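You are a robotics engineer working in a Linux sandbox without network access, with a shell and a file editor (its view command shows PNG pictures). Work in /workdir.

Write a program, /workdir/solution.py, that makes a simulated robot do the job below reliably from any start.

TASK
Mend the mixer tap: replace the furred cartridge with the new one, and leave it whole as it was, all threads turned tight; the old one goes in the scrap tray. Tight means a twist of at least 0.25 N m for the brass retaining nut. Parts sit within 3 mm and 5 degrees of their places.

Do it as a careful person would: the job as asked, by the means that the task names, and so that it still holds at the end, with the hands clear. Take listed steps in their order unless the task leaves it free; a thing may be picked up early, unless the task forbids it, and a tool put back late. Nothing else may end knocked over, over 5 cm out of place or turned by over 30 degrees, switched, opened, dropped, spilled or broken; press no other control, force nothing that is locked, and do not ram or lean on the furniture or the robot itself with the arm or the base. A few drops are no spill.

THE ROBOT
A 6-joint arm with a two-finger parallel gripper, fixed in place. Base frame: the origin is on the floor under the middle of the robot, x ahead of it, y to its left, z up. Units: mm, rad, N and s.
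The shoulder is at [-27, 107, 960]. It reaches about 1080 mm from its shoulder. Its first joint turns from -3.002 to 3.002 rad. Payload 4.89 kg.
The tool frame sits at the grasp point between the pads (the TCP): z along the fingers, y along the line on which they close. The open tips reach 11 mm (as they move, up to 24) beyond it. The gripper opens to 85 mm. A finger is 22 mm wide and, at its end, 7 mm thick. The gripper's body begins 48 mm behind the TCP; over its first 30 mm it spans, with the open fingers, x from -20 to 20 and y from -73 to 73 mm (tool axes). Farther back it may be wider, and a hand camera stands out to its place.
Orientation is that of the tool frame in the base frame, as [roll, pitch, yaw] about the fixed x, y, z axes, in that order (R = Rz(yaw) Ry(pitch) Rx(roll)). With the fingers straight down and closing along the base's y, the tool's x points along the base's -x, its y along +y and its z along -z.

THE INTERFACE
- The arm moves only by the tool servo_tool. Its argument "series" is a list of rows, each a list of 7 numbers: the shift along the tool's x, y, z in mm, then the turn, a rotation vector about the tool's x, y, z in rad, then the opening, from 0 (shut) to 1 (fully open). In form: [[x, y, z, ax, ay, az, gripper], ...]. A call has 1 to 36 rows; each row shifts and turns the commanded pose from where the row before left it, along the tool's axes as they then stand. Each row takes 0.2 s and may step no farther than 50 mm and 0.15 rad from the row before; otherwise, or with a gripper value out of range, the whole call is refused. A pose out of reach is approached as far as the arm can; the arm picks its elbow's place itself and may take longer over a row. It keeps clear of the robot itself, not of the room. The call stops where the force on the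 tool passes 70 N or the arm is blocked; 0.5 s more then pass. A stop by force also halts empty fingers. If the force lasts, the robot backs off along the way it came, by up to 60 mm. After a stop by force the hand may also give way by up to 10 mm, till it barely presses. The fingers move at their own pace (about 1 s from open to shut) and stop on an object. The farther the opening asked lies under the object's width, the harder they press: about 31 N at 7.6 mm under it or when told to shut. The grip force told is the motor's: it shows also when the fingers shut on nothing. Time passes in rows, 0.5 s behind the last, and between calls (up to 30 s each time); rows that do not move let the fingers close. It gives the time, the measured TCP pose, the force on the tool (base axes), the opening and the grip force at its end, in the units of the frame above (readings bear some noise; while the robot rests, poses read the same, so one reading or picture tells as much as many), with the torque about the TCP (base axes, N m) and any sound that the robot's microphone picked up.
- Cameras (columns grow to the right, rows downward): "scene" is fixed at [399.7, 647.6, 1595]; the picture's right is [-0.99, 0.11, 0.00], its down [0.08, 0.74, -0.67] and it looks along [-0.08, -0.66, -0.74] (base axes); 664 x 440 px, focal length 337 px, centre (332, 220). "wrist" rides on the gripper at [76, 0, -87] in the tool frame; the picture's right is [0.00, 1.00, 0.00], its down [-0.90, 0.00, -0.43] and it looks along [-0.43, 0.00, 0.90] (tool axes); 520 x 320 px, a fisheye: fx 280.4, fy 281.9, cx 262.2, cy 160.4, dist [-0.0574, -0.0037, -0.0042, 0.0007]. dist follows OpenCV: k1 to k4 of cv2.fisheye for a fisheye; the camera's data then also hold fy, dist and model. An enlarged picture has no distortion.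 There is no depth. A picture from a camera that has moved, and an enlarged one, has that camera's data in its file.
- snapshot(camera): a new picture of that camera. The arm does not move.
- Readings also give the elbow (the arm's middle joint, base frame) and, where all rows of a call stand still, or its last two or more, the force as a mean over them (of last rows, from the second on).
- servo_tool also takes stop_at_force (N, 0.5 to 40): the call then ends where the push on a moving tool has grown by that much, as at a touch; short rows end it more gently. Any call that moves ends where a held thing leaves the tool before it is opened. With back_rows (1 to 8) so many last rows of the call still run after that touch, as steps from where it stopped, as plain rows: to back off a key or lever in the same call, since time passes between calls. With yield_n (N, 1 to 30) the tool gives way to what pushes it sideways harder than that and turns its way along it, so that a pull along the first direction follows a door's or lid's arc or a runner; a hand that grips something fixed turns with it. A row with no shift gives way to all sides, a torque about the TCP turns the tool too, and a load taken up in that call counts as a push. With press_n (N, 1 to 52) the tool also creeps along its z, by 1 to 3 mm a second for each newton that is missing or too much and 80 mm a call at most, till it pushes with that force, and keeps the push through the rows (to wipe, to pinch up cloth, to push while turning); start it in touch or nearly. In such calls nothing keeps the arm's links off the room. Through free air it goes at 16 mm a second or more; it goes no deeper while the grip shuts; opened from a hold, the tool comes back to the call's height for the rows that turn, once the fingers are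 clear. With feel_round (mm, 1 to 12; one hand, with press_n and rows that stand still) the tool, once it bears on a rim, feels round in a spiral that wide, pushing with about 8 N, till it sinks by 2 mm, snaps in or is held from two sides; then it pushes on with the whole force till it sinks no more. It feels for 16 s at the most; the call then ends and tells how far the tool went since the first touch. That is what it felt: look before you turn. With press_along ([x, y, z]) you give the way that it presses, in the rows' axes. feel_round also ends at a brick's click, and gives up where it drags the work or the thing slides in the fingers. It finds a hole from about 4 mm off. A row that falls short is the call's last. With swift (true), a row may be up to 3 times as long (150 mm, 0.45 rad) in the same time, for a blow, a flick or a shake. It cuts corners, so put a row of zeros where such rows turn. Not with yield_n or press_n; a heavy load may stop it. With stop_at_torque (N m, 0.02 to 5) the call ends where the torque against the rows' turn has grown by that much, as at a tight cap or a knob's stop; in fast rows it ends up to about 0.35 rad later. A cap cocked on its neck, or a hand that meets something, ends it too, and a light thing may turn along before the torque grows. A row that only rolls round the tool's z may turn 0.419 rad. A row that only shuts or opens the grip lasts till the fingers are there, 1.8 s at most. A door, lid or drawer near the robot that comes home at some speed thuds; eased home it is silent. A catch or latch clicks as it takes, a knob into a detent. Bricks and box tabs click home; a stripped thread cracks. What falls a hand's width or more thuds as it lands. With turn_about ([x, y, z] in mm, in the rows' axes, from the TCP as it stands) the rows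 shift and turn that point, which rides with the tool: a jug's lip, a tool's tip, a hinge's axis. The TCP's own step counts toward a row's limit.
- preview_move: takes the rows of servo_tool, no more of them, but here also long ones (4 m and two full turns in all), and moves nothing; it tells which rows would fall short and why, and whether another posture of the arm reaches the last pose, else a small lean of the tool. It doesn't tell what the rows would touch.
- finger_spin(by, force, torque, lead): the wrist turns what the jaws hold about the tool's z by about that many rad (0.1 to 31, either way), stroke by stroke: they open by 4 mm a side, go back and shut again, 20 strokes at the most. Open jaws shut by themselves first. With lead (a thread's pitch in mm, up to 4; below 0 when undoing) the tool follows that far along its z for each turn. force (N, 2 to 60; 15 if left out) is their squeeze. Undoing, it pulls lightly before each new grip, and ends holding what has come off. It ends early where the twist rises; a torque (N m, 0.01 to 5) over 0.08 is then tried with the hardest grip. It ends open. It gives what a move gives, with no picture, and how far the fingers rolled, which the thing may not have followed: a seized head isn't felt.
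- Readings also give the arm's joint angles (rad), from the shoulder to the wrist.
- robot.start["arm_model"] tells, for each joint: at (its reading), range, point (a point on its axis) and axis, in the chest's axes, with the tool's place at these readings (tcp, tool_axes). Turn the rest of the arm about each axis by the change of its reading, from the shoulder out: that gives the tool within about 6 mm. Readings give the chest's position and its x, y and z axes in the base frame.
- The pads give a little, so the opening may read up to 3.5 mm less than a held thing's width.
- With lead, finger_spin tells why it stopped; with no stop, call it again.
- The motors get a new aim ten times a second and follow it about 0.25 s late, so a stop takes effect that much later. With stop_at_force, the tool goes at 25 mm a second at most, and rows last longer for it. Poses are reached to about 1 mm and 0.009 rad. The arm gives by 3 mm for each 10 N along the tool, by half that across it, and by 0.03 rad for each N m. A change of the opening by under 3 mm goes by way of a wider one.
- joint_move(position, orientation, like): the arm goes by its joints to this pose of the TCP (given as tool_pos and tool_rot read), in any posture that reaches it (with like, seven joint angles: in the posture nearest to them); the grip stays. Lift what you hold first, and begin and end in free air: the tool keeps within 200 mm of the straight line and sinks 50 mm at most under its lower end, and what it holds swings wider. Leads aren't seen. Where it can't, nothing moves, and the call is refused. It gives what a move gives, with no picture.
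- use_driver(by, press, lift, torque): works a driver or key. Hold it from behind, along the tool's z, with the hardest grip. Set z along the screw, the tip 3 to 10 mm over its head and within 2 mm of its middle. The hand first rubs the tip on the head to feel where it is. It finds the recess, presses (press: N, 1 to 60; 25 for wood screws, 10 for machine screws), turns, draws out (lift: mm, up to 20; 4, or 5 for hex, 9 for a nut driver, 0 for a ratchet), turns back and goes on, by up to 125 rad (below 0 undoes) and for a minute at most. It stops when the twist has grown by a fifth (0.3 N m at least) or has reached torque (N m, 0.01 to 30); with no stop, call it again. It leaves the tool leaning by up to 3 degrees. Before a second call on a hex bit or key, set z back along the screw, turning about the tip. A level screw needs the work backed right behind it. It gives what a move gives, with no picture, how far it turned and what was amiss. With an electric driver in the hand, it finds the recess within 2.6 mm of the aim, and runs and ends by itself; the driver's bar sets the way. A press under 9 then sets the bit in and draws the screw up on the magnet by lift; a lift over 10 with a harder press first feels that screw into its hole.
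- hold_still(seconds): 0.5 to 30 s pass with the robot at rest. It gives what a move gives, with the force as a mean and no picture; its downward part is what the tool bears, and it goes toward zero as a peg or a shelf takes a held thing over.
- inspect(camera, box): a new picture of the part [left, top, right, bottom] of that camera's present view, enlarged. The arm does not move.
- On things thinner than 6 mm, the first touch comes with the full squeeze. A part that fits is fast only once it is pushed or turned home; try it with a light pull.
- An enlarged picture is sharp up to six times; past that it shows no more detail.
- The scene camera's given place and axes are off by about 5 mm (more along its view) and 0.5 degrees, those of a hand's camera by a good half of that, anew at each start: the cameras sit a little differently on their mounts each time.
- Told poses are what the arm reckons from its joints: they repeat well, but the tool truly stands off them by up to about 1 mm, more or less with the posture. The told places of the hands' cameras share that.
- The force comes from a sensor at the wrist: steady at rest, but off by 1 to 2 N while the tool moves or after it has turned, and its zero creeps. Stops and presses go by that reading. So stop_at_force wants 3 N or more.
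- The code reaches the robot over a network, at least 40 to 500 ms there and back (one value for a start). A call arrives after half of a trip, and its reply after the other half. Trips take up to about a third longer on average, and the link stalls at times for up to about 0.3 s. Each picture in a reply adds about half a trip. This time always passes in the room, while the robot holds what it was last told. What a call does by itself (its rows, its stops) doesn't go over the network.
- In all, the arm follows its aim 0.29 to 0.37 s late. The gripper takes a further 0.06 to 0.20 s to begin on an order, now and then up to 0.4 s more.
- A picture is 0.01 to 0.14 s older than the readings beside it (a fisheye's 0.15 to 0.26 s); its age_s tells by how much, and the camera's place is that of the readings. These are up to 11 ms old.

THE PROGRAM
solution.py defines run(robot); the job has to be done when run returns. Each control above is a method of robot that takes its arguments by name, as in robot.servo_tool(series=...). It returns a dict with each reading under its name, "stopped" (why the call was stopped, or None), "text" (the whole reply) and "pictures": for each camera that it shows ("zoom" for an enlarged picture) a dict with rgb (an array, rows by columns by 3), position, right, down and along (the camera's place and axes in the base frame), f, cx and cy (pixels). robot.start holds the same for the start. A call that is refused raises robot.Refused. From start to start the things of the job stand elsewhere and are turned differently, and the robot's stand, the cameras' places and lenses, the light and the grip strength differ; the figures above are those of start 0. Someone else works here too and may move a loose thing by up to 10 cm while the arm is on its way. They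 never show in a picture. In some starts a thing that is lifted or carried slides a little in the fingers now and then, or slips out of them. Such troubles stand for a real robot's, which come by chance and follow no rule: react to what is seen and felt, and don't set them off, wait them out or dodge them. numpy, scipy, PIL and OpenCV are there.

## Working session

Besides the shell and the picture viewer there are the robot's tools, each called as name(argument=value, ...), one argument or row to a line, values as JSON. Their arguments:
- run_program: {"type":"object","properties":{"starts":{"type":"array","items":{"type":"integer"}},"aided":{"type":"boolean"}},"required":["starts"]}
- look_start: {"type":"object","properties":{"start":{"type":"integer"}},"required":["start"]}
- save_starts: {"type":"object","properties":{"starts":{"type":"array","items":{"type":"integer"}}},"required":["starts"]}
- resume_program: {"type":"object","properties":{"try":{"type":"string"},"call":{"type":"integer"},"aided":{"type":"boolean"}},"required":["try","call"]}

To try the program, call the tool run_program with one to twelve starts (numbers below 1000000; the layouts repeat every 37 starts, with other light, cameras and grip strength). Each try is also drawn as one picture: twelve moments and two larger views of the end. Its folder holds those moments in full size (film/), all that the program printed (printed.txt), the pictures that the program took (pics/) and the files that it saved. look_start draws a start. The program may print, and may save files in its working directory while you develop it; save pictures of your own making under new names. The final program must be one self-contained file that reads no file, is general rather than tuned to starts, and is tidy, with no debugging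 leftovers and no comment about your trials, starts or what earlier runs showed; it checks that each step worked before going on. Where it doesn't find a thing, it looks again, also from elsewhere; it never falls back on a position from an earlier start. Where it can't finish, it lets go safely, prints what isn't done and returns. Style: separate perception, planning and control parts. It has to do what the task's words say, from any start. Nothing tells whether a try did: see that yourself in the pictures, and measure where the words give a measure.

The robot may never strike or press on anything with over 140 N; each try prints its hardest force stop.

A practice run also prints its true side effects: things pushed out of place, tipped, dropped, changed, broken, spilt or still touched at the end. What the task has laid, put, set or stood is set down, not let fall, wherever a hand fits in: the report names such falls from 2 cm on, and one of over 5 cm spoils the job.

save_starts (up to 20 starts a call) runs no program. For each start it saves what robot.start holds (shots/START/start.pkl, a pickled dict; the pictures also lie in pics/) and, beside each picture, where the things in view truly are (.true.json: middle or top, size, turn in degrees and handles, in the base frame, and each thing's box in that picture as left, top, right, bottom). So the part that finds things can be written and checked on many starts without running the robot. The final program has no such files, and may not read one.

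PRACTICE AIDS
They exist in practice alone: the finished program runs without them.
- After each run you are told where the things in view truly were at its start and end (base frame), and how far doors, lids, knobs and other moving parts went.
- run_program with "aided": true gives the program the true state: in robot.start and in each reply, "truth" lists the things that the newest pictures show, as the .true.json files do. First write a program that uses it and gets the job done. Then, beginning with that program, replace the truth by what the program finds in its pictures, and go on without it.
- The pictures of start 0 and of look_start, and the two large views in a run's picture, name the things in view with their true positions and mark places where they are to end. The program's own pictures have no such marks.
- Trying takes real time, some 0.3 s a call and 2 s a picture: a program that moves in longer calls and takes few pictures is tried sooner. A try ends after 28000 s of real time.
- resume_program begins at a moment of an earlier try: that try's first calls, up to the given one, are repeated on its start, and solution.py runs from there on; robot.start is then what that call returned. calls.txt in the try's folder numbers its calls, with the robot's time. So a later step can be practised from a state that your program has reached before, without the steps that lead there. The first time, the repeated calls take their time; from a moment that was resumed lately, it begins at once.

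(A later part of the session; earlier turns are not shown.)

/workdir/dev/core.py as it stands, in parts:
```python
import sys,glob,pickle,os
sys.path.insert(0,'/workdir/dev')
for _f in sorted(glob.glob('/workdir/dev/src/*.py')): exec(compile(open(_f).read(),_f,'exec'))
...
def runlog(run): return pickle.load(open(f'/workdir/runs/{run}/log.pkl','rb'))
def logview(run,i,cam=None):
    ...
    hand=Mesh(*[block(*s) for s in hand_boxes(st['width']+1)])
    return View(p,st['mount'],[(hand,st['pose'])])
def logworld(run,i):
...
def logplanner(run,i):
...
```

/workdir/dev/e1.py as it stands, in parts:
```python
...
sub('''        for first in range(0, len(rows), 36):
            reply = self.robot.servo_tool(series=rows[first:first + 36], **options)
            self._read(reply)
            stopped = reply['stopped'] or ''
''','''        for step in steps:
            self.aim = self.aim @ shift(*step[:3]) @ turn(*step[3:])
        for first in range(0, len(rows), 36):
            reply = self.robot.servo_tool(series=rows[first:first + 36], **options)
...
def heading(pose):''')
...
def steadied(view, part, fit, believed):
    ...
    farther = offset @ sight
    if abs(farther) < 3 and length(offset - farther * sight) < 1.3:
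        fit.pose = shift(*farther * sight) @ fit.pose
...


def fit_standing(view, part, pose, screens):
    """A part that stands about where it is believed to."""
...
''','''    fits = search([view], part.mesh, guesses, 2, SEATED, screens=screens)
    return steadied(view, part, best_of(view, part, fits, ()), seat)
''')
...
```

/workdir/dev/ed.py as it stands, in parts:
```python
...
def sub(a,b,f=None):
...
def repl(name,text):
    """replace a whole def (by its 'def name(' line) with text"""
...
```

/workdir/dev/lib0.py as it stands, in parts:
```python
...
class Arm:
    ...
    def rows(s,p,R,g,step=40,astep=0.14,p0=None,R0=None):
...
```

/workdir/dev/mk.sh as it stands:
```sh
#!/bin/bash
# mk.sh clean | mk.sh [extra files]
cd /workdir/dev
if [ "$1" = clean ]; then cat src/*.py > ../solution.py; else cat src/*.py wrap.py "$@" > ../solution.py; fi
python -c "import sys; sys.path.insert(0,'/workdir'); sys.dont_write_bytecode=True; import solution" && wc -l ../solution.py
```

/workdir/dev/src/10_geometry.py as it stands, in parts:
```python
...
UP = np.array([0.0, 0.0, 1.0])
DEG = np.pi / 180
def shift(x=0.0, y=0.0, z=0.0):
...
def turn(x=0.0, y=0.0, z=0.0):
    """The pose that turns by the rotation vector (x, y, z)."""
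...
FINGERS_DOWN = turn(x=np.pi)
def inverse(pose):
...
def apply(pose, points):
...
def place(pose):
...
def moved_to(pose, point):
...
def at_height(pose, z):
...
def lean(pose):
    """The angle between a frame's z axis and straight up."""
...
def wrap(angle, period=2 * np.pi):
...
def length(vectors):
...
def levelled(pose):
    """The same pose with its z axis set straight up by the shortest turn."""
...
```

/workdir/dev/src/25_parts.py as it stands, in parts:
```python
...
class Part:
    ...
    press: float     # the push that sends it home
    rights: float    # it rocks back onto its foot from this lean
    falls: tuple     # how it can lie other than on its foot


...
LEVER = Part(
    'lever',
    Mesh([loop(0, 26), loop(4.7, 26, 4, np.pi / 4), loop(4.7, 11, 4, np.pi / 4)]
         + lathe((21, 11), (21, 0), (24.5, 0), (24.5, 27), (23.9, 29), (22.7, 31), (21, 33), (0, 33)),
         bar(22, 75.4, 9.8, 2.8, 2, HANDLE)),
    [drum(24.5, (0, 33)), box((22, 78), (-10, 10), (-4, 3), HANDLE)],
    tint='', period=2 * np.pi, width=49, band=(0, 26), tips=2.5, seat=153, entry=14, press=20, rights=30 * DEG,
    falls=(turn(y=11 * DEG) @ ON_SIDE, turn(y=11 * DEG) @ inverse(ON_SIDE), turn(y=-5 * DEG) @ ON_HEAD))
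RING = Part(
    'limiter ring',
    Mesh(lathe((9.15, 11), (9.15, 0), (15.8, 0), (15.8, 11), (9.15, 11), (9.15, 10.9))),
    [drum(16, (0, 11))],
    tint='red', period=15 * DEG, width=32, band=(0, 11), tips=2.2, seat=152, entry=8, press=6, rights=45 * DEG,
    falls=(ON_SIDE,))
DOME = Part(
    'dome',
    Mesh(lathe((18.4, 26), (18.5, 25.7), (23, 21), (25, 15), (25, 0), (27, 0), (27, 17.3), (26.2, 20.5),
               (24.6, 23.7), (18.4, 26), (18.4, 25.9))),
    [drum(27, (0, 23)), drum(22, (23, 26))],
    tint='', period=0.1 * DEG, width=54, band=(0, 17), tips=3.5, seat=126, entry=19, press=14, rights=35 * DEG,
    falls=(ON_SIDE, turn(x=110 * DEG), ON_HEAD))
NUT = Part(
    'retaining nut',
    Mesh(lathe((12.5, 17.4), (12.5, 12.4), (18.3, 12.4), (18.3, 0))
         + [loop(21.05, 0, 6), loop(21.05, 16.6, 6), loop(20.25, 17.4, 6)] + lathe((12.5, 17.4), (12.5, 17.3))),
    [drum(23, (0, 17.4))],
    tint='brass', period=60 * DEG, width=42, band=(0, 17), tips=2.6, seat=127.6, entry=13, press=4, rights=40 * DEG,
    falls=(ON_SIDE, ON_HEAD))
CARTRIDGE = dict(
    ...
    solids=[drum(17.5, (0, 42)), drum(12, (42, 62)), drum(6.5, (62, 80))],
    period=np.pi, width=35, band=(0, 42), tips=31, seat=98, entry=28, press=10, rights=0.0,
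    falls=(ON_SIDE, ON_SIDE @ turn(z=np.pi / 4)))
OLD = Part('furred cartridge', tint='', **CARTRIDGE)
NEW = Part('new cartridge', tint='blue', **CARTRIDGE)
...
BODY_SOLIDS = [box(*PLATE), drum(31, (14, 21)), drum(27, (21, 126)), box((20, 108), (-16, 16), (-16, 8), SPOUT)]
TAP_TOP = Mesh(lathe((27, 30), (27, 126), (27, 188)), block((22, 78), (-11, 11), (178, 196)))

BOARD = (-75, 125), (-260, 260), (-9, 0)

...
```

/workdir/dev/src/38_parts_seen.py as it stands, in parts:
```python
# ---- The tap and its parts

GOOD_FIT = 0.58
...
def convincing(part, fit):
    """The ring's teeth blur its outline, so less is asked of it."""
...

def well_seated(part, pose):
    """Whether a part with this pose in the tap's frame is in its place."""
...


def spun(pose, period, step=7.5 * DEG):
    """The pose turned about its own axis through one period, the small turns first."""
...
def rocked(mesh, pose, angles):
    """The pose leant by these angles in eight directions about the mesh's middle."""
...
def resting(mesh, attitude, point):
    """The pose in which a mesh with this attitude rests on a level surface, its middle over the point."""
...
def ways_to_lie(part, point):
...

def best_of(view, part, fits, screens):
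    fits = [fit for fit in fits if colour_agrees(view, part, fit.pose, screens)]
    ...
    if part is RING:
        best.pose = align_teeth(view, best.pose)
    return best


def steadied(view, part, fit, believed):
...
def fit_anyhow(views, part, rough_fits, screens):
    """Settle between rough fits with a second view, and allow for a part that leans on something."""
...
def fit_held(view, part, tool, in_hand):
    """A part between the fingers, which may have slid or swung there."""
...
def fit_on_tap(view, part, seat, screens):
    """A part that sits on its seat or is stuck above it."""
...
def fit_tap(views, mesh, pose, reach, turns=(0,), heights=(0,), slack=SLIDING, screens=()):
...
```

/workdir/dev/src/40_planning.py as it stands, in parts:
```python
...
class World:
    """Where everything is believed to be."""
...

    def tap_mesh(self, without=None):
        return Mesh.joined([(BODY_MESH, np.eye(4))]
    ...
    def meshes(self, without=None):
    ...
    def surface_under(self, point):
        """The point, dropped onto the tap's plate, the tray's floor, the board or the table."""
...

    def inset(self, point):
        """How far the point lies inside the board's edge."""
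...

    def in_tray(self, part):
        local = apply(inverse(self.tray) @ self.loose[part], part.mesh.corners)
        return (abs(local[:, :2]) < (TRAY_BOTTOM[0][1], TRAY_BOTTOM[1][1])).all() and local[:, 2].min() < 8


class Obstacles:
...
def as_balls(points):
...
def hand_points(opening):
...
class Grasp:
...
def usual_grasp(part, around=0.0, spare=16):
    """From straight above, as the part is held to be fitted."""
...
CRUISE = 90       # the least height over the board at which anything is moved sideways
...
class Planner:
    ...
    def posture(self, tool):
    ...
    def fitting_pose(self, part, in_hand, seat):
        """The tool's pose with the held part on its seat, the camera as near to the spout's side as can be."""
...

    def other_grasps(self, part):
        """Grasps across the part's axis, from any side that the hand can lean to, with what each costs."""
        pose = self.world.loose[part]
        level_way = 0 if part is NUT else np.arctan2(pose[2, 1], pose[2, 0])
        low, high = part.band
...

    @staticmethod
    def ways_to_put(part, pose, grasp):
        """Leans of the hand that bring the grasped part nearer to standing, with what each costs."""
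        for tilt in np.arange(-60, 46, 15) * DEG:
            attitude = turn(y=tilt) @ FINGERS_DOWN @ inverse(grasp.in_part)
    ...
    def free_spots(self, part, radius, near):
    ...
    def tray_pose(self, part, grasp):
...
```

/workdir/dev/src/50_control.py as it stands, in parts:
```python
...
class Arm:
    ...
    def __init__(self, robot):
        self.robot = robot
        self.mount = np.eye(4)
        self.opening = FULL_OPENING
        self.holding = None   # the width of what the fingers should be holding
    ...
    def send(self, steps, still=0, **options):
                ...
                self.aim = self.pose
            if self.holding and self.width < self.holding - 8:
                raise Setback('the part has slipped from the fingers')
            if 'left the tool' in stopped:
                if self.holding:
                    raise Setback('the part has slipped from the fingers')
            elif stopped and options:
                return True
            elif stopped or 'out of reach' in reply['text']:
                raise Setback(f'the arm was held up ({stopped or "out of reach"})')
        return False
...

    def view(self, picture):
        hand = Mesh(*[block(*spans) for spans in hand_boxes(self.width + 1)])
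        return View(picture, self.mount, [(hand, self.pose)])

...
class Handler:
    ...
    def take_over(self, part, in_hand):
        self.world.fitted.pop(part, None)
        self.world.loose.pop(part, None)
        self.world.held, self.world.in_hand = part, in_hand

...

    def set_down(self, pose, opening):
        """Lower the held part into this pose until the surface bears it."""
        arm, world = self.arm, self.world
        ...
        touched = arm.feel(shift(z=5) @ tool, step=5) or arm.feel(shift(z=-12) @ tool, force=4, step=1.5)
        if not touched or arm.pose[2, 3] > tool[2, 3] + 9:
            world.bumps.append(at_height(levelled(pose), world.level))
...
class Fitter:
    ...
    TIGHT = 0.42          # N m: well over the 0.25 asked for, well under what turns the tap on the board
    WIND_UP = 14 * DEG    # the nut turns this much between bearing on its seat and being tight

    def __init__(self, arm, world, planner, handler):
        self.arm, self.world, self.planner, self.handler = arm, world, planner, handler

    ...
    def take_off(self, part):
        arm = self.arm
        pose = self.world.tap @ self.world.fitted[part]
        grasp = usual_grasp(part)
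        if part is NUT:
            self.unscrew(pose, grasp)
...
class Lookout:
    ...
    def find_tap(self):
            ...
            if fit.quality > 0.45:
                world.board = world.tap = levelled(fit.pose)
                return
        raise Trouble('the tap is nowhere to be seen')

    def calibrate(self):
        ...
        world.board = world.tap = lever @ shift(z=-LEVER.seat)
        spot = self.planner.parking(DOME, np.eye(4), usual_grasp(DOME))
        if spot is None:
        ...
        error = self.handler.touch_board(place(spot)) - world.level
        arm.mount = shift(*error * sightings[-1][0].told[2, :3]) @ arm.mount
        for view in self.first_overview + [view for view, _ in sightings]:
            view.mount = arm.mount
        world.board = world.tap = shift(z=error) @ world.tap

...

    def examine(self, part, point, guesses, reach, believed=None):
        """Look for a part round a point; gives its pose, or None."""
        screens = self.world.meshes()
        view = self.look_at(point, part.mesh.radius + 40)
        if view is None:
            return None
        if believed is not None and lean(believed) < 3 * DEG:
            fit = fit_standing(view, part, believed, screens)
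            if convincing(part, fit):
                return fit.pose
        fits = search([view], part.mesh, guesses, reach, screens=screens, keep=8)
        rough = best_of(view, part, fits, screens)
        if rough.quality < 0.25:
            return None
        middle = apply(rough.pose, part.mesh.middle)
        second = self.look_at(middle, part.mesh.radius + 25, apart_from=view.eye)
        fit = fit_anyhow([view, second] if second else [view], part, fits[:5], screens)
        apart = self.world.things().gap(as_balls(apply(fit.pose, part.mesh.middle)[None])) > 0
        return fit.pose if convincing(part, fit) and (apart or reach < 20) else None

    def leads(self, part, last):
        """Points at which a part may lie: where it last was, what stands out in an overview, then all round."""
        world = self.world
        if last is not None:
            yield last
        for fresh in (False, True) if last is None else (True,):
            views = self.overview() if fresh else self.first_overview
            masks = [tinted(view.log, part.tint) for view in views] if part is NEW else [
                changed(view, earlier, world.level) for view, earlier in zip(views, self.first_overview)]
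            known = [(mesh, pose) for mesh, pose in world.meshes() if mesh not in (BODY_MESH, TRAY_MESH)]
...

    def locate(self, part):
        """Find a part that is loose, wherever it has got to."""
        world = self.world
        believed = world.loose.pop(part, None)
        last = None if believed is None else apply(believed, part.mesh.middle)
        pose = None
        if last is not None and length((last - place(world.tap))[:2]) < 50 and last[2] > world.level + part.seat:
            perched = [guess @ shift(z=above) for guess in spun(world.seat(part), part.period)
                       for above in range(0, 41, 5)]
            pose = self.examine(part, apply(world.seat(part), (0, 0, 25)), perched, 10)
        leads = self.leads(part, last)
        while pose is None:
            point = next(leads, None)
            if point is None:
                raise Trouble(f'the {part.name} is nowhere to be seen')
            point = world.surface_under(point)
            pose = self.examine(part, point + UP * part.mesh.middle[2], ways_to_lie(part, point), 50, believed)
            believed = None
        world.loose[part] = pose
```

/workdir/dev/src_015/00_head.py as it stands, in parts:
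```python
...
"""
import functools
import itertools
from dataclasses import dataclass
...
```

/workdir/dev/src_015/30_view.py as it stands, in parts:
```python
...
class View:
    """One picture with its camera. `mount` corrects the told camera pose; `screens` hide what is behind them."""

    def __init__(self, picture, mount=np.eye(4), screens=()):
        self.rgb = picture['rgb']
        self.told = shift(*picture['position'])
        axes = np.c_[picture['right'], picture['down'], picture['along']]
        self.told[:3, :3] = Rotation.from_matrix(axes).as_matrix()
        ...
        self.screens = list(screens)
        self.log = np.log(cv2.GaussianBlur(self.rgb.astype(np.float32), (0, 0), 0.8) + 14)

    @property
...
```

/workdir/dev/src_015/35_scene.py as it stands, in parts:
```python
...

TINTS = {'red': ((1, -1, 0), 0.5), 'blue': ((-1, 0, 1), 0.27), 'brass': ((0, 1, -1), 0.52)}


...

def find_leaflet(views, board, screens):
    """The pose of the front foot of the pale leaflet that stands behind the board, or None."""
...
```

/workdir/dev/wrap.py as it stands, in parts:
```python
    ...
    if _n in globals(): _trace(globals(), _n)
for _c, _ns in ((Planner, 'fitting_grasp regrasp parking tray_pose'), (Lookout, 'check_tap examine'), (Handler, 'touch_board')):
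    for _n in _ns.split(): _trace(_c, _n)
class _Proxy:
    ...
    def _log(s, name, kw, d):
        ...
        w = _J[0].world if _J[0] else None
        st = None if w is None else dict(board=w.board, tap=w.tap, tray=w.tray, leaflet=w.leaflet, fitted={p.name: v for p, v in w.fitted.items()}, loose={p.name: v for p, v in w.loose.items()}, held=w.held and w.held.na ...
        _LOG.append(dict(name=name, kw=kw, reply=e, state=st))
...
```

```bash
cd /workdir/dev; cat > e2.py <<'EOF'
from ed import *
sub("import functools\n","import contextlib\nimport functools\n")
# ---- white balance
sub('''    """One picture with its camera. `mount` corrects the told camera pose; `screens` hide what is behind them."""

    def __init__(self, picture, mount=np.eye(4), screens=()):''','''    """One picture with its camera.

    `mount` corrects the told camera pose, `screens` hide what is behind them, and `cast` is taken off the colours.
    """

    def __init__(self, picture, mount=np.eye(4), screens=(), cast=0.0):''')
sub("(0, 0), 0.8) + 14)\n","(0, 0), 0.8) + 14) - np.float32(cast)\n")
sub("'blue': ((-1, 0, 1), 0.27), 'brass': ((0, 1, -1), 0.52)}\n","'blue': ((-1, 0, 1), 0.18), 'brass': ((0, 1, -1), 0.52)}\nBOARD_HUE = np.array([-0.03, 0.06, -0.03])\n")
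sub('''def find_leaflet(''','''def colour_cast(view, board):
    """By how much the light and the camera tint the board."""
    points = plan_grid(board, *BOARD[:2], 10).reshape(-1, 3)
    colours = sample(view.log, view.project(points[view.shows(points)]))
    return np.median(colours - colours.mean(1, keepdims=True), axis=0) - BOARD_HUE


def find_leaflet(''')
sub('''        self.mount = np.eye(4)
        self.opening''','''        self.mount, self.cast = np.eye(4), 0.0
        self.opening''')
sub("return View(picture, self.mount, [(hand, self.pose)])","return View(picture, self.mount, [(hand, self.pose)], self.cast)")
sub('''                world.board = world.tap = levelled(fit.pose)
                return
''','''                world.board = world.tap = levelled(fit.pose)
                arm.cast = colour_cast(views[-1], world.board)
                return
''')
# ---- marks
sub('''# ---- The tap and its parts
''','''def align_marks(view, part, pose):
    """A cartridge's pose, turned by a quarter if that brings its y axis onto the dark marks on its shoulder."""
    def darkness(option):
        contrasts = [0.1]
        for side in (90, 270):
            points = np.array([apply(option @ turn(z=(side + aside) * DEG), [(r, 0, 42.2) for r in (13.5, 15, 16.3)])
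                               for aside in (0, -17, 17)])
            seen = view.shows(points.reshape(-1, 3), [(part.mesh, option)]).reshape(3, 3).all(0)
            if seen.any():
                mark, *beside = sample(view.log, view.project(points[:, seen]))[..., 2].mean(1)
                contrasts.append(min(beside) - mark)
        return max(contrasts)

    return max((pose, pose @ turn(z=np.pi / 2)), key=darkness)


# ---- The tap and its parts
''')
sub('''        best.pose = align_teeth(view, best.pose)
''','''        best.pose = align_teeth(view, best.pose)
    elif part in (OLD, NEW):
        best.pose = align_marks(view, part, best.pose)
''')
sub("best_of(view, part, fits, ()), seat)","best_of(view, part, fits, screens), seat)")
sub("if abs(farther) < 3 and","if abs(farther) < (8 if part is RING else 3) and")
sub('''(25, 0), (27, 0), (27, 17.3), (26.2, 20.5),
               (24.6, 23.7),''','''(25, 0), (27.1, 0), (27.1, 17.3), (26.35, 20.5),
               (24.75, 23.7),''')
sub('''def well_seated(''','''def on_axis(part, pose):
    """Whether a part with this pose in the tap's frame has at least entered its close fit."""
    return length(place(pose)[:2]) < 2.4 and lean(pose) < 4 * DEG and -3 < pose[2, 3] - part.seat < part.entry


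def well_seated(''')
sub('''def best_of(''','''def ways_to_perch(part, seat):
    return [shift(z=above) @ pose for upright in spun(seat, part.period, 15 * DEG)
            for pose in [upright, *rocked(part.mesh, upright, (16 * DEG, 32 * DEG))]
            for above in range(0, int(TAP_HEIGHT - part.seat), 9)]


def best_of(''')
sub('''BOARD = (-75''','''TAP_HEIGHT = 188

BOARD = (-75''')
sub('''(178, 196)))

TAP_HEIGHT''','''(178, 196)))
TAP_HEIGHT''')
# ---- camera height
sub('''    def view(self, picture):''','''    def correct_height(self, views, error):
        """Allow for the hand camera being higher by this much than it was taken to be in these views."""
        self.mount = shift(*error * views[-1].told[2, :3]) @ self.mount
        for view in views:
            view.mount = self.mount

    def view(self, picture):''')
sub('''        arm.mount = shift(*error * sightings[-1][0].told[2, :3]) @ arm.mount
        for view in self.first_overview + [view for view, _ in sightings]:
            view.mount = arm.mount
''','''        arm.correct_height(self.first_overview, error)
''')
repl('check_tap','''
    def check_tap(self, part):
        """Measure where the tap stands, and how the part sits on it: its pose in the tap's frame, or None."""
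        world = self.world
        screens = [(part.mesh, world.seat(part))]
        mesh = world.tap_mesh(without=part)
        for _ in range(2):
            self.look_from(world.tap @ shift(z=235) @ FINGERS_DOWN)
            view = self.arm.close_up(apply(world.tap, (8, 0, 140)), 62)
            fit = fit_tap([view], mesh, world.tap, 8, screens=screens)
            if fit.quality < GOOD_FIT:
                fit = fit_tap([view], mesh, world.tap, 25, range(-24, 25, 3), screens=screens)
            if fit.quality > 0.45:
                break
            fit = fit_tap(self.overview(), mesh, world.tap, 120, range(-40, 41, 4), screens=screens)
            if fit.quality > 0.35:
                world.tap = levelled(at_height(fit.pose, world.level))
        else:
            raise Setback('the tap is not seen clearly')
        self.arm.correct_height([view], np.clip(world.level - fit.pose[2, 3], -1, 1))
        world.tap = at_height(levelled(fit.pose @ shift(z=DOME.seat)), world.level)
        fit = fit_on_tap(view, part, world.seat(part), [(mesh, world.tap)])
        pose = fit.pose if convincing(part, fit) else self.examine_top(part)
        return None if pose is None else inverse(world.tap) @ pose
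''')
repl('examine','''
    def examine(self, part, point, guesses, reach, believed=None):
        """Look for a part round a point; gives its pose, or None."""
        world = self.world
        screens = world.meshes(without=part)
        view = self.look_at(point, part.mesh.radius + 40)
        if view is None:
            return None
        if believed is not None and lean(believed) < 3 * DEG:
            fit = fit_standing(view, part, believed, screens)
            if convincing(part, fit):
                return world.grounded(part, fit.pose, view.eye)
        fits = search([view], part.mesh, guesses, reach, screens=screens, keep=8)
        rough = best_of(view, part, fits, screens)
        if rough.quality < 0.25:
            return None
        middle = apply(rough.pose, part.mesh.middle)
        second = self.look_at(middle, part.mesh.radius + 25, apart_from=view.eye)
        views = [view, second] if second else [view]
        fit = fit_anyhow(views, part, fits[:5], screens)
        apart = world.things(without=part).gap(as_balls(apply(fit.pose, [part.mesh.middle]))) > 0
        if convincing(part, fit) and (apart or reach < 20):
            return world.grounded(part, fit.pose, np.mean([view.eye for view in views], axis=0))
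        return None

    def examine_top(self, part):
        seat = self.world.seat(part)
        return self.examine(part, apply(seat, (0, 0, 25)), ways_to_perch(part, seat), 12)
''')
sub('''    def inset(self''','''    def grounded(self, part, pose, eye):
        """A seen pose, moved along the line of sight onto the surface if it is all but there."""
        middle = apply(pose, part.mesh.middle)
        gap = part.mesh.lowest(pose) - self.surface_under(middle)[2]
        return shift(*-gap * (eye - middle) / (eye - middle)[2]) @ pose if abs(gap) < 2.5 else pose

    def inset(self''')
repl('locate','''
    def locate(self, part):
        """Find a part that is loose, wherever it has got to; it may also have dropped into its place on the tap."""
        world = self.world
        believed = world.loose.pop(part, None)
        last = None if believed is None else apply(believed, part.mesh.middle)
        pose = None
        if last is not None and length((last - place(world.tap))[:2]) < 60 and last[2] > world.level + part.seat:
            pose = self.examine_top(part)
        leads = self.leads(part, last)
        while pose is None:
            point = next(leads, None)
            if point is None:
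                raise Trouble(f'the {part.name} is nowhere to be seen')
            point = world.surface_under(point)
            pose = self.examine(part, point + UP * part.mesh.middle[2], ways_to_lie(part, point), 50, believed)
            believed = None
        world.enter(part, pose)
''')
sub('''    def tap_mesh(self''','''    def enter(self, part, pose):
        """Note where a part has been seen."""
        self.forget(part)
        local = inverse(self.tap) @ pose
        if on_axis(part, local):
            height = local[2, 3] if local[2, 3] > part.seat + 2.4 else part.seat
            self.fitted[part] = shift(z=height) @ turn(z=heading(local))
        else:
            self.loose[part] = pose

    def forget(self, part):
        self.fitted.pop(part, None)
        self.loose.pop(part, None)

    def tap_mesh(self''')
sub('''        self.world.fitted.pop(part, None)
        self.world.loose.pop(part, None)
''','''        self.world.forget(part)
''')
# ---- planning
repl('fitting_grasp','''
    def fitting_grasp(self, part, pose):
        """The best usual grasp of a loose part in this pose, or None if it lies so that there is none."""
        if lean(pose) > 30 * DEG:
            return None
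        things = self.world.things(without=part)
        options = []
        for around, spare in itertools.product(np.arange(-180, 180, 60 if part is NUT else 15) * DEG, (16, 7)):
            grasp = usual_grasp(part, around, spare)
            tool = pose @ grasp.in_part
            fitting = self.fitting_pose(part, inverse(grasp.in_part), self.world.seat(part))
            if part is LEVER and abs(np.sin(around)) > 0.3 or not self.posture(fitting).possible:
                continue
            room = self.room(tool, grasp, things)
            if room >= 0:
                turned = abs(self.posture(tool).roll) + 2 * abs(wrap(heading(fitting) - heading(self.world.tap)))
                askew = abs(np.sin(around)) if part is LEVER else 0
                options.append((turned + 4 * askew - 0.3 * min(room, 15) - 0.3 * spare, grasp))
        return min(options, key=lambda option: option[0])[1] if options else None
''')
sub('''    def other_grasps(self, part):
        """Grasps across the part's axis, from any side that the hand can lean to, with what each costs."""
        pose = self.world.loose[part]
''','''    @staticmethod
    def other_grasps(part, pose):
        """Grasps across the part's axis, from any side that the hand can lean to, with what each costs."""
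''')
repl('regrasp','''
    def workable(self, part, pose, options):
        """Those of the (cost, grasp, attitude) for which there is room to pick up and put down, the cheapest first."""
        things, itself = self.world.things(without=part), Obstacles([(part.solids, pose)])
        for _, grasp, attitude in sorted(options, key=lambda option: option[0]):
            tool = pose @ grasp.in_part
            put = resting(part.mesh, attitude, np.zeros(3)) @ grasp.in_part
            if (apply(put, hand_points(round(grasp.width)))[:, 2].min() > 1
                    and itself.gap(as_balls(apply(tool, hand_points(round(grasp.width + 5))))) > 0.5
                    and self.room(tool, grasp, things) >= 0):
                yield grasp, attitude

    def rightings(self, part, pose):
        return self.workable(part, pose, [(cost + more, grasp, attitude)
                                          for cost, grasp in self.other_grasps(part, pose)
                                          for more, attitude in self.ways_to_put(part, pose, grasp)])

    def regrasp(self, part, pose):
        """A grasp of a part that lies badly, and where to put it down: nearer to standing, or else with more room."""
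        for grasp, attitude in itertools.islice(self.rightings(part, pose), 12):
            for goal in self.parkings(part, attitude, grasp):
                return grasp, goal
        shifts = self.workable(part, pose, [(cost, grasp, pose) for cost, grasp in self.other_grasps(part, pose)])
        for grasp, attitude in itertools.islice(shifts, 3):
            for goal in itertools.islice(self.parkings(part, attitude, grasp), 0, 40, 3):
                if next(self.rightings(part, goal), None):
                    return grasp, goal
        raise Setback(f'the {part.name} lies where the hand cannot get at it')
''')
repl('parking','''
    def parkings(self, part, attitude, grasp):
        """Poses on the board, with this lean, in which the grasped part can be put down, the best first."""
        world = self.world
        things = world.things(without=part)
        rolls = lean(attitude) > 60 * DEG
        radius = part.mesh.radius + 15 if rolls else part.width / 2
        near = place(world.loose.get(part, world.tap))
        facing = heading(world.tap) - heading(attitude @ grasp.in_part)
        spots = self.free_spots(part, radius, near)[:30] or self.free_spots(part, part.width / 2, near)[:30]
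        for margin, asides in ((12, (0,)), (12, range(-180, 180, 20)), (3, range(-180, 180, 20))):
            for point, aside in itertools.product(spots, sorted(asides, key=abs)):
                pose = turn(z=facing + aside * DEG) @ moved_to(attitude, (0, 0, 0))
                centre = apply(pose, (0, 0, np.mean(part.band)))
                pose = moved_to(pose, point - (*centre[:2], part.mesh.lowest(pose)))
                tool = shift(z=6) @ pose @ grasp.in_part
                if (self.posture(tool).headroom > 55 and self.room(tool, grasp, things) > margin
                        and things.gap(as_balls(apply(pose, part.mesh.ends.mean(1)))) > margin + 5):
                    yield pose
''')
sub("spot = self.planner.parking(DOME, np.eye(4), usual_grasp(DOME))","spot = next(self.planner.parkings(DOME, np.eye(4), usual_grasp(DOME)), None)")
# ---- control
sub('''            reply = self.robot.servo_tool(series=rows[first:first + 36], **options)
            self._read(reply)
''','''            try:
                reply = self.robot.servo_tool(series=rows[first:first + 36], **options)
            except self.robot.Refused as refusal:
                raise Setback(f'a move was refused ({refusal})') from refusal
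            self._read(reply)
''')
sub('''            if self.holding and self.width < self.holding - 8:
                raise Setback('the part has slipped from the fingers')
            if 'left the tool' in stopped:
                if self.holding:
                    raise Setback('the part has slipped from the fingers')
            elif stopped and options:
                return True
            elif stopped or 'out of reach' in reply['text']:
''','''            lost = 'left the tool' in stopped
            if self.holding and (lost or self.width < self.holding - 8):
                self.holding = None
                raise Setback('the part has slipped from the fingers')
            if stopped and options and not lost:
                return True
            if stopped and steps or 'out of reach' in reply['text']:
''')
sub('''    def set_down(self, pose, opening):
        """Lower the held part into this pose until the surface bears it."""''','''    def set_down(self, pose, opening, leeway=9):
        """Lower the held part into this pose until the surface bears it; gives up if that comes far too soon."""''')
sub("tool[2, 3] + 9:","tool[2, 3] + leeway:")
repl('push_on','''
    def insert(self, part, home):
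        """Feel for the way into the close fit: wherever the part catches, lift it and try a little aside."""
        arm = self.arm
        if arm.feel(shift(z=part.entry + 5) @ home):
            raise Setback(f'the {part.name} met something over the tap')
        for x, y, twist in self.FEELING:
            trial = home @ shift(x, y) @ turn(z=twist * DEG)
            arm.settle(shift(z=part.entry + 3.5) @ trial)
            arm.feel(shift(z=-3) @ trial, force=4.5, step=0.8)
            if arm.pose[2, 3] < home[2, 3] + 0.7 * part.entry:
                return
            arm.advance(-3)
        raise Setback(f'the {part.name} does not find its way in')

    def push_on(self, part, seat):
        """Lower the held part onto its seat and press it home; the nut goes only as far as its thread."""
        arm = self.arm
        home = self.planner.fitting_pose(part, self.world.in_hand, seat)
        arm.sounds = ''
        self.insert(part, home)
        for force, wiggle in ((part.press, 0.0), (1.4 * part.press, 4 * DEG)):
            arm.press(force, wiggle)
            if part is NUT or 'snap' in arm.sounds or arm.pose[2, 3] < home[2, 3] + (1 if part.snaps else 2):
                return
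        raise Setback(f'the {part.name} does not go home')
''')
sub('''being tight
''','''being tight
    FEELING = ([(x, y, 0) for y in (0, 0.9, -0.9) for x in (0, 0.9, -0.9)]
               + [(1.8, 0, 0), (-1.8, 0, 0), (0, 1.8, 0), (0, -1.8, 0), (0, 0, 3), (0, 0, -3)])
''')
sub('''    rights: float ''','''    snaps: bool      # whether it is heard to go home
    rights: float ''')
sub('''entry=14, press=20, rights=30 * DEG,
    falls=''','''entry=14, press=17, snaps=True,
    rights=30 * DEG,
    falls=''')
sub('''press=6, rights=45 * DEG,
    falls=''','''press=6, snaps=False,
    rights=45 * DEG, falls=''')
sub('''press=14, rights=35 * DEG,
    falls=''','''press=14, snaps=True,
    rights=35 * DEG, falls=''')
sub('''press=4, rights=40 * DEG,
    falls=''','''press=4, snaps=False,
    rights=40 * DEG, falls=''')
sub('''press=10, rights=0.0,
    falls=''','''press=10, snaps=False,
    rights=0.0, falls=''')
repl('press','''
    def press(self, force, wiggle):
        rolls = np.diff(wiggle * np.sin(np.linspace(0, 2 * np.pi, 25))) if wiggle else ()
        self.send([(0, 0, 0, 0, 0, roll) for roll in rolls], still=4 if wiggle else 16, press_n=force)
''')
EOF
python e2.py
cat > src/60_job.py <<'EOF'
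# ======================================================================================================
# The job
# ======================================================================================================

class Job:
    ATTEMPTS = 6

    def __init__(self, robot):
        shoulder = np.add(robot.start['chest position'], robot.start['arm_model']['point'][0])
        self.arm = Arm(robot)
        self.world = World()
        self.planner = Planner(self.world, shoulder)
        self.handler = Handler(self.arm, self.world, self.planner)
        self.fitter = Fitter(self.arm, self.world, self.planner, self.handler)
        self.lookout = Lookout(self.arm, self.world, self.planner, self.handler)

    def steps(self):
        return ([('find the tap', self.lookout.find_tap), ('measure the workplace', self.measure),
                 ('stand the new cartridge ready', functools.partial(self.make_ready, NEW))]
                + [(f'take off the {part.name}', functools.partial(self.remove, part))
                   for part in (LEVER, RING, DOME, NUT)]
                + [('put the furred cartridge in the scrap tray', self.scrap)]
                + [(f'fit the {part.name}', functools.partial(self.install, part))
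                   for part in (NEW, NUT, DOME, RING, LEVER)]
                + [('see that the furred cartridge is still in the tray', self.scrap)])

    def measure(self):
        lookout = self.lookout
        lookout.first_overview = lookout.overview()
        lookout.survey(lookout.first_overview)
        self.world.bumps = [shift(*next(lookout.leads(NEW, None))[:2], self.world.level)]
        lookout.calibrate()
        self.world.bumps = []
        lookout.survey(lookout.first_overview)

    def put_down(self, choose_pose, opening):
        """Set the held part down in the pose that is chosen, choosing anew if something is in the way."""
        part = self.world.held
        self.world.bumps = []
        for leeway in (9, 15, 30):
            pose = choose_pose()
            if pose is not None and self.handler.set_down(pose, opening, leeway):
                self.world.bumps = []
                return
        raise Setback(f'there is no free place for the {part.name}')

    def grasp_in_use(self):
        return Grasp(inverse(self.world.in_hand), self.arm.holding, self.arm.holding + 16)

    def park(self):
        """Set the held part down on the board: on its foot, or as it hangs if it is far from upright."""
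        part, grasp = self.world.held, self.grasp_in_use()
        attitude = self.arm.pose @ self.world.in_hand
        if lean(attitude) < 35 * DEG:
            attitude = np.eye(4)
        self.put_down(lambda: next(self.planner.parkings(part, attitude, grasp), None), grasp.opening)

    def see_on_tap(self, part):
        """Look how a part sits on the tap; gives its pose there."""
        world = self.world
        sits = self.lookout.check_tap(part)
        world.enter(part, world.tap @ (shift(z=TAP_HEIGHT) if sits is None else sits))
        if part not in world.fitted:
            raise Setback(f'the {part.name} is not seen in its place')
        return sits

    def lift_off(self, part):
        self.see_on_tap(part)
        self.fitter.take_off(part)

    def make_ready(self, part):
        """See to it that a part stands off the tap, where it can be gripped from above; gives that grasp."""
        world = self.world
        for _ in range(8):
            if part not in world.fitted:
                self.lookout.locate(part)
            if part in world.fitted:
                self.lift_off(part)
                self.park()
                continue
            grasp = self.planner.fitting_grasp(part, world.loose[part])
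            if grasp:
                return grasp
            grasp, pose = self.planner.regrasp(part, world.loose[part])
            self.handler.pick(part, grasp)
            if not self.handler.set_down(pose, grasp.opening):
                self.park()
        raise Setback(f'the {part.name} does not stay on its foot')

    def remove(self, part):
        """Take a part off and leave it standing on the board."""
        grasp = self.make_ready(part)
        if self.world.loose[part][2, 3] > self.world.level + 2:
            self.handler.pick(part, grasp)
            self.park()
            self.make_ready(part)

    def scrap(self):
        world = self.world
        if OLD in world.fitted:
            self.lift_off(OLD)
        else:
            self.lookout.locate(OLD)
            if world.in_tray(OLD):
                return
            self.handler.pick(OLD, self.make_ready(OLD))
        grasp = self.grasp_in_use()
        if world.tray is not None:
            pose = self.planner.tray_pose(OLD, grasp)
            if pose is not None:
                tool = pose @ grasp.in_part
                self.handler.travel(shift(z=min(CRUISE, self.planner.posture(tool).headroom)) @ tool)
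        self.lookout.check_tray()
        self.put_down(lambda: self.planner.tray_pose(OLD, grasp), grasp.opening)
        self.lookout.locate(OLD)
        if not world.in_tray(OLD):
            raise Setback('the furred cartridge is not in the tray')

    def bring(self, part, seat):
        """Fetch a part, hold it over its seat and look how it sits in the fingers."""
        arm, world = self.arm, self.world
        self.handler.pick(part, self.make_ready(part))
        self.handler.travel(shift(z=self.fitter.clear_height(part))
                            @ self.planner.fitting_pose(part, world.in_hand, seat))
        view = arm.close_up(apply(arm.pose @ world.in_hand, (0, 0, part.mesh.middle[2])), 50)
        fit = fit_held(view, part, arm.pose, world.in_hand)
        if not convincing(part, fit):
            raise Setback(f'the {part.name} is not seen clearly in the fingers')
        world.in_hand = inverse(arm.pose) @ fit.pose
        if lean(FINGERS_DOWN @ world.in_hand) > 8 * DEG:
            raise Setback(f'the {part.name} has swung in the fingers')

    def install(self, part):
        world = self.world
        twist = {NUT: Fitter.WIND_UP}.get(part, 0.0)
        if part is LEVER:
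            twist = wrap(heading(world.fitted[NEW]), NEW.period) / 2
        self.bring(part, world.seat(part) @ turn(z=twist))
        self.fitter.push_on(part, world.seat(part) @ turn(z=twist))
        self.handler.let_go(part.width + 16)
        sits = self.see_on_tap(part)
        if part is NUT:
            torque = self.fitter.screw_on(world.tap @ shift(z=sits[2, 3]) @ turn(z=heading(sits)))
            print(f'The nut was tightened to {torque:.2f} N m.')
            sits = self.see_on_tap(part)
        if not well_seated(part, sits):
            raise Setback(f'the {part.name} does not sit right')

    def recover(self):
        """Get the hand empty and clear after a setback."""
        arm, world = self.arm, self.world
        if world.board is None:
            return
        with contextlib.suppress(Setback):
            arm.send([], still=6)
            if world.held and arm.holding:
                self.handler.rise(arm.pose[2, 3] - world.level + 45)
                self.park()
        if world.held and arm.holding:
            arm.feel(at_height(arm.pose, world.level), step=2)
        self.handler.let_go(max(arm.opening, arm.width + 16))

    def attempt(self, name, action):
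        for tried in range(self.ATTEMPTS):
            try:
                if tried:
                    self.recover()
                action()
                return
            except Setback as setback:
                print(f'Setback ({name}): {setback}.')
        raise Trouble('it went wrong too often')

    def run(self):
        steps = self.steps()
        try:
            while steps:
                self.attempt(*steps[0])
                print(f'Done: {steps.pop(0)[0]}.')
        except Trouble as trouble:
            print(f'Stopped: {trouble}. Not done: ' + '; '.join(name for name, _ in steps) + '.')
            with contextlib.suppress(Setback):
                self.recover()
        if self.world.board is not None:
            with contextlib.suppress(Setback):
                self.handler.rise(260)


def run(robot):
    Job(robot).run()
EOF
python - <<'EOF'
import sys; sys.path.insert(0,'/workdir/dev')
from ed import *
sub('''    def in_tray(self, part):
''','''    def in_tray(self, part):
        if self.tray is None or part not in self.loose:
            return False
''')
sub('''        pose = self.world.tap @ self.world.fitted[part]
        grasp = usual_grasp(part)
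''','''        sits = self.world.fitted[part]
        pose = self.world.tap @ moved_to(turn(z=wrap(heading(sits), part.period)), place(sits))
        grasp = usual_grasp(part)
''')
EOF
sed -i "s/fitting_grasp regrasp parking tray_pose/fitting_grasp regrasp tray_pose/" wrap.py
sed -i "s/mount=_J\[0\].arm.mount,/mount=_J[0].arm.mount, cast=_J[0].arm.cast,/" wrap.py
sed -i "s/\[(hand,st\['pose'\])\])/[(hand,st['pose'])],st.get('cast',0.0))/" core.py
./mk.sh; cat > a6.py <<'EOF'
from core import *
import time
for i in (50,179,187,207):
    e=runlog('016_start5')[i]; f=e['fits'][-1]; v=logview('016_start5',i); print(heading(inverse(f[2])@align_marks(v,NEW,f[2]))/DEG)
for run in ('016_start1','016_start2','016_start7','015_start4','016_start16'):
  print([ (f[0][4:8],f[1][:3],round(heading(inverse(f[2])@align_marks(logview(run,i),NEW,f[2]))/DEG)) for i,e in enumerate(runlog(run)) for f in e.get('fits',[]) if 'cartr' in f[1] and f[3]>0])
p=logplanner('016_start13',33); t=time.time(); g,goal=p.regrasp(NEW,p.world.loose[NEW]); print(time.time()-t,g,inverse(p.world.board)@goal, lean(p.world.loose[NEW]@g.in_part@FINGERS_DOWN)/DEG)
EOF
OMP_NUM_THREADS=1 python a6.py
```

```text
2047 ../solution.py
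90.0
90.0
89.99999999999999
90.0
[('anyh', 'new', 0), ('on_t', 'fur', 0), ('stan', 'fur', 0), ('stan', 'new', 0), ('held', 'new', 0), ('on_t', 'new', 0), ('stan', 'fur', 0)]
[('anyh', 'new', 0), ('on_t', 'fur', 0), ('stan', 'fur', 0), ('stan', 'new', 0), ('held', 'new', 0)]
[('anyh', 'new', 0), ('on_t', 'fur', 0), ('stan', 'fur', 0), ('stan', 'new', 0), ('held', 'new', 0), ('on_t', 'new', 0), ('stan', 'fur', 0)]
[('anyh', 'new', 0), ('stan', 'new', 0), ('on_t', 'fur', 0), ('stan', 'fur', 0), ('stan', 'new', 0), ('held', 'new', 0), ('on_t', 'new', 0), ('stan', 'fur', 0)]
[('anyh', 'new', 0), ('stan', 'new', 0), ('on_t', 'fur', 0), ('stan', 'fur', 0), ('stan', 'new', 0), ('held', 'new', 0), ('on_t', 'new', 0), ('stan', 'fur', 0)]
0.8263328075408936 Grasp(in_part=array([[ 0.  ,  0.99, -0.16,  2.29],
       [ 0.  , -0.16, -0.99, 14.32],
       [-1.  ,  0.  , -0.  , 30.  ],
       [ 0.  ,  0.  ,  0.  ,  1.  ]]), width=35, opening=51) [[   0.      0.01   -1.     46.  ]
 [  -0.99    0.16    0.   -160.  ]
 [   0.16    0.99    0.01   17.49]
 [   0.      0.      0.      1.  ]] 0.377965410002737
```

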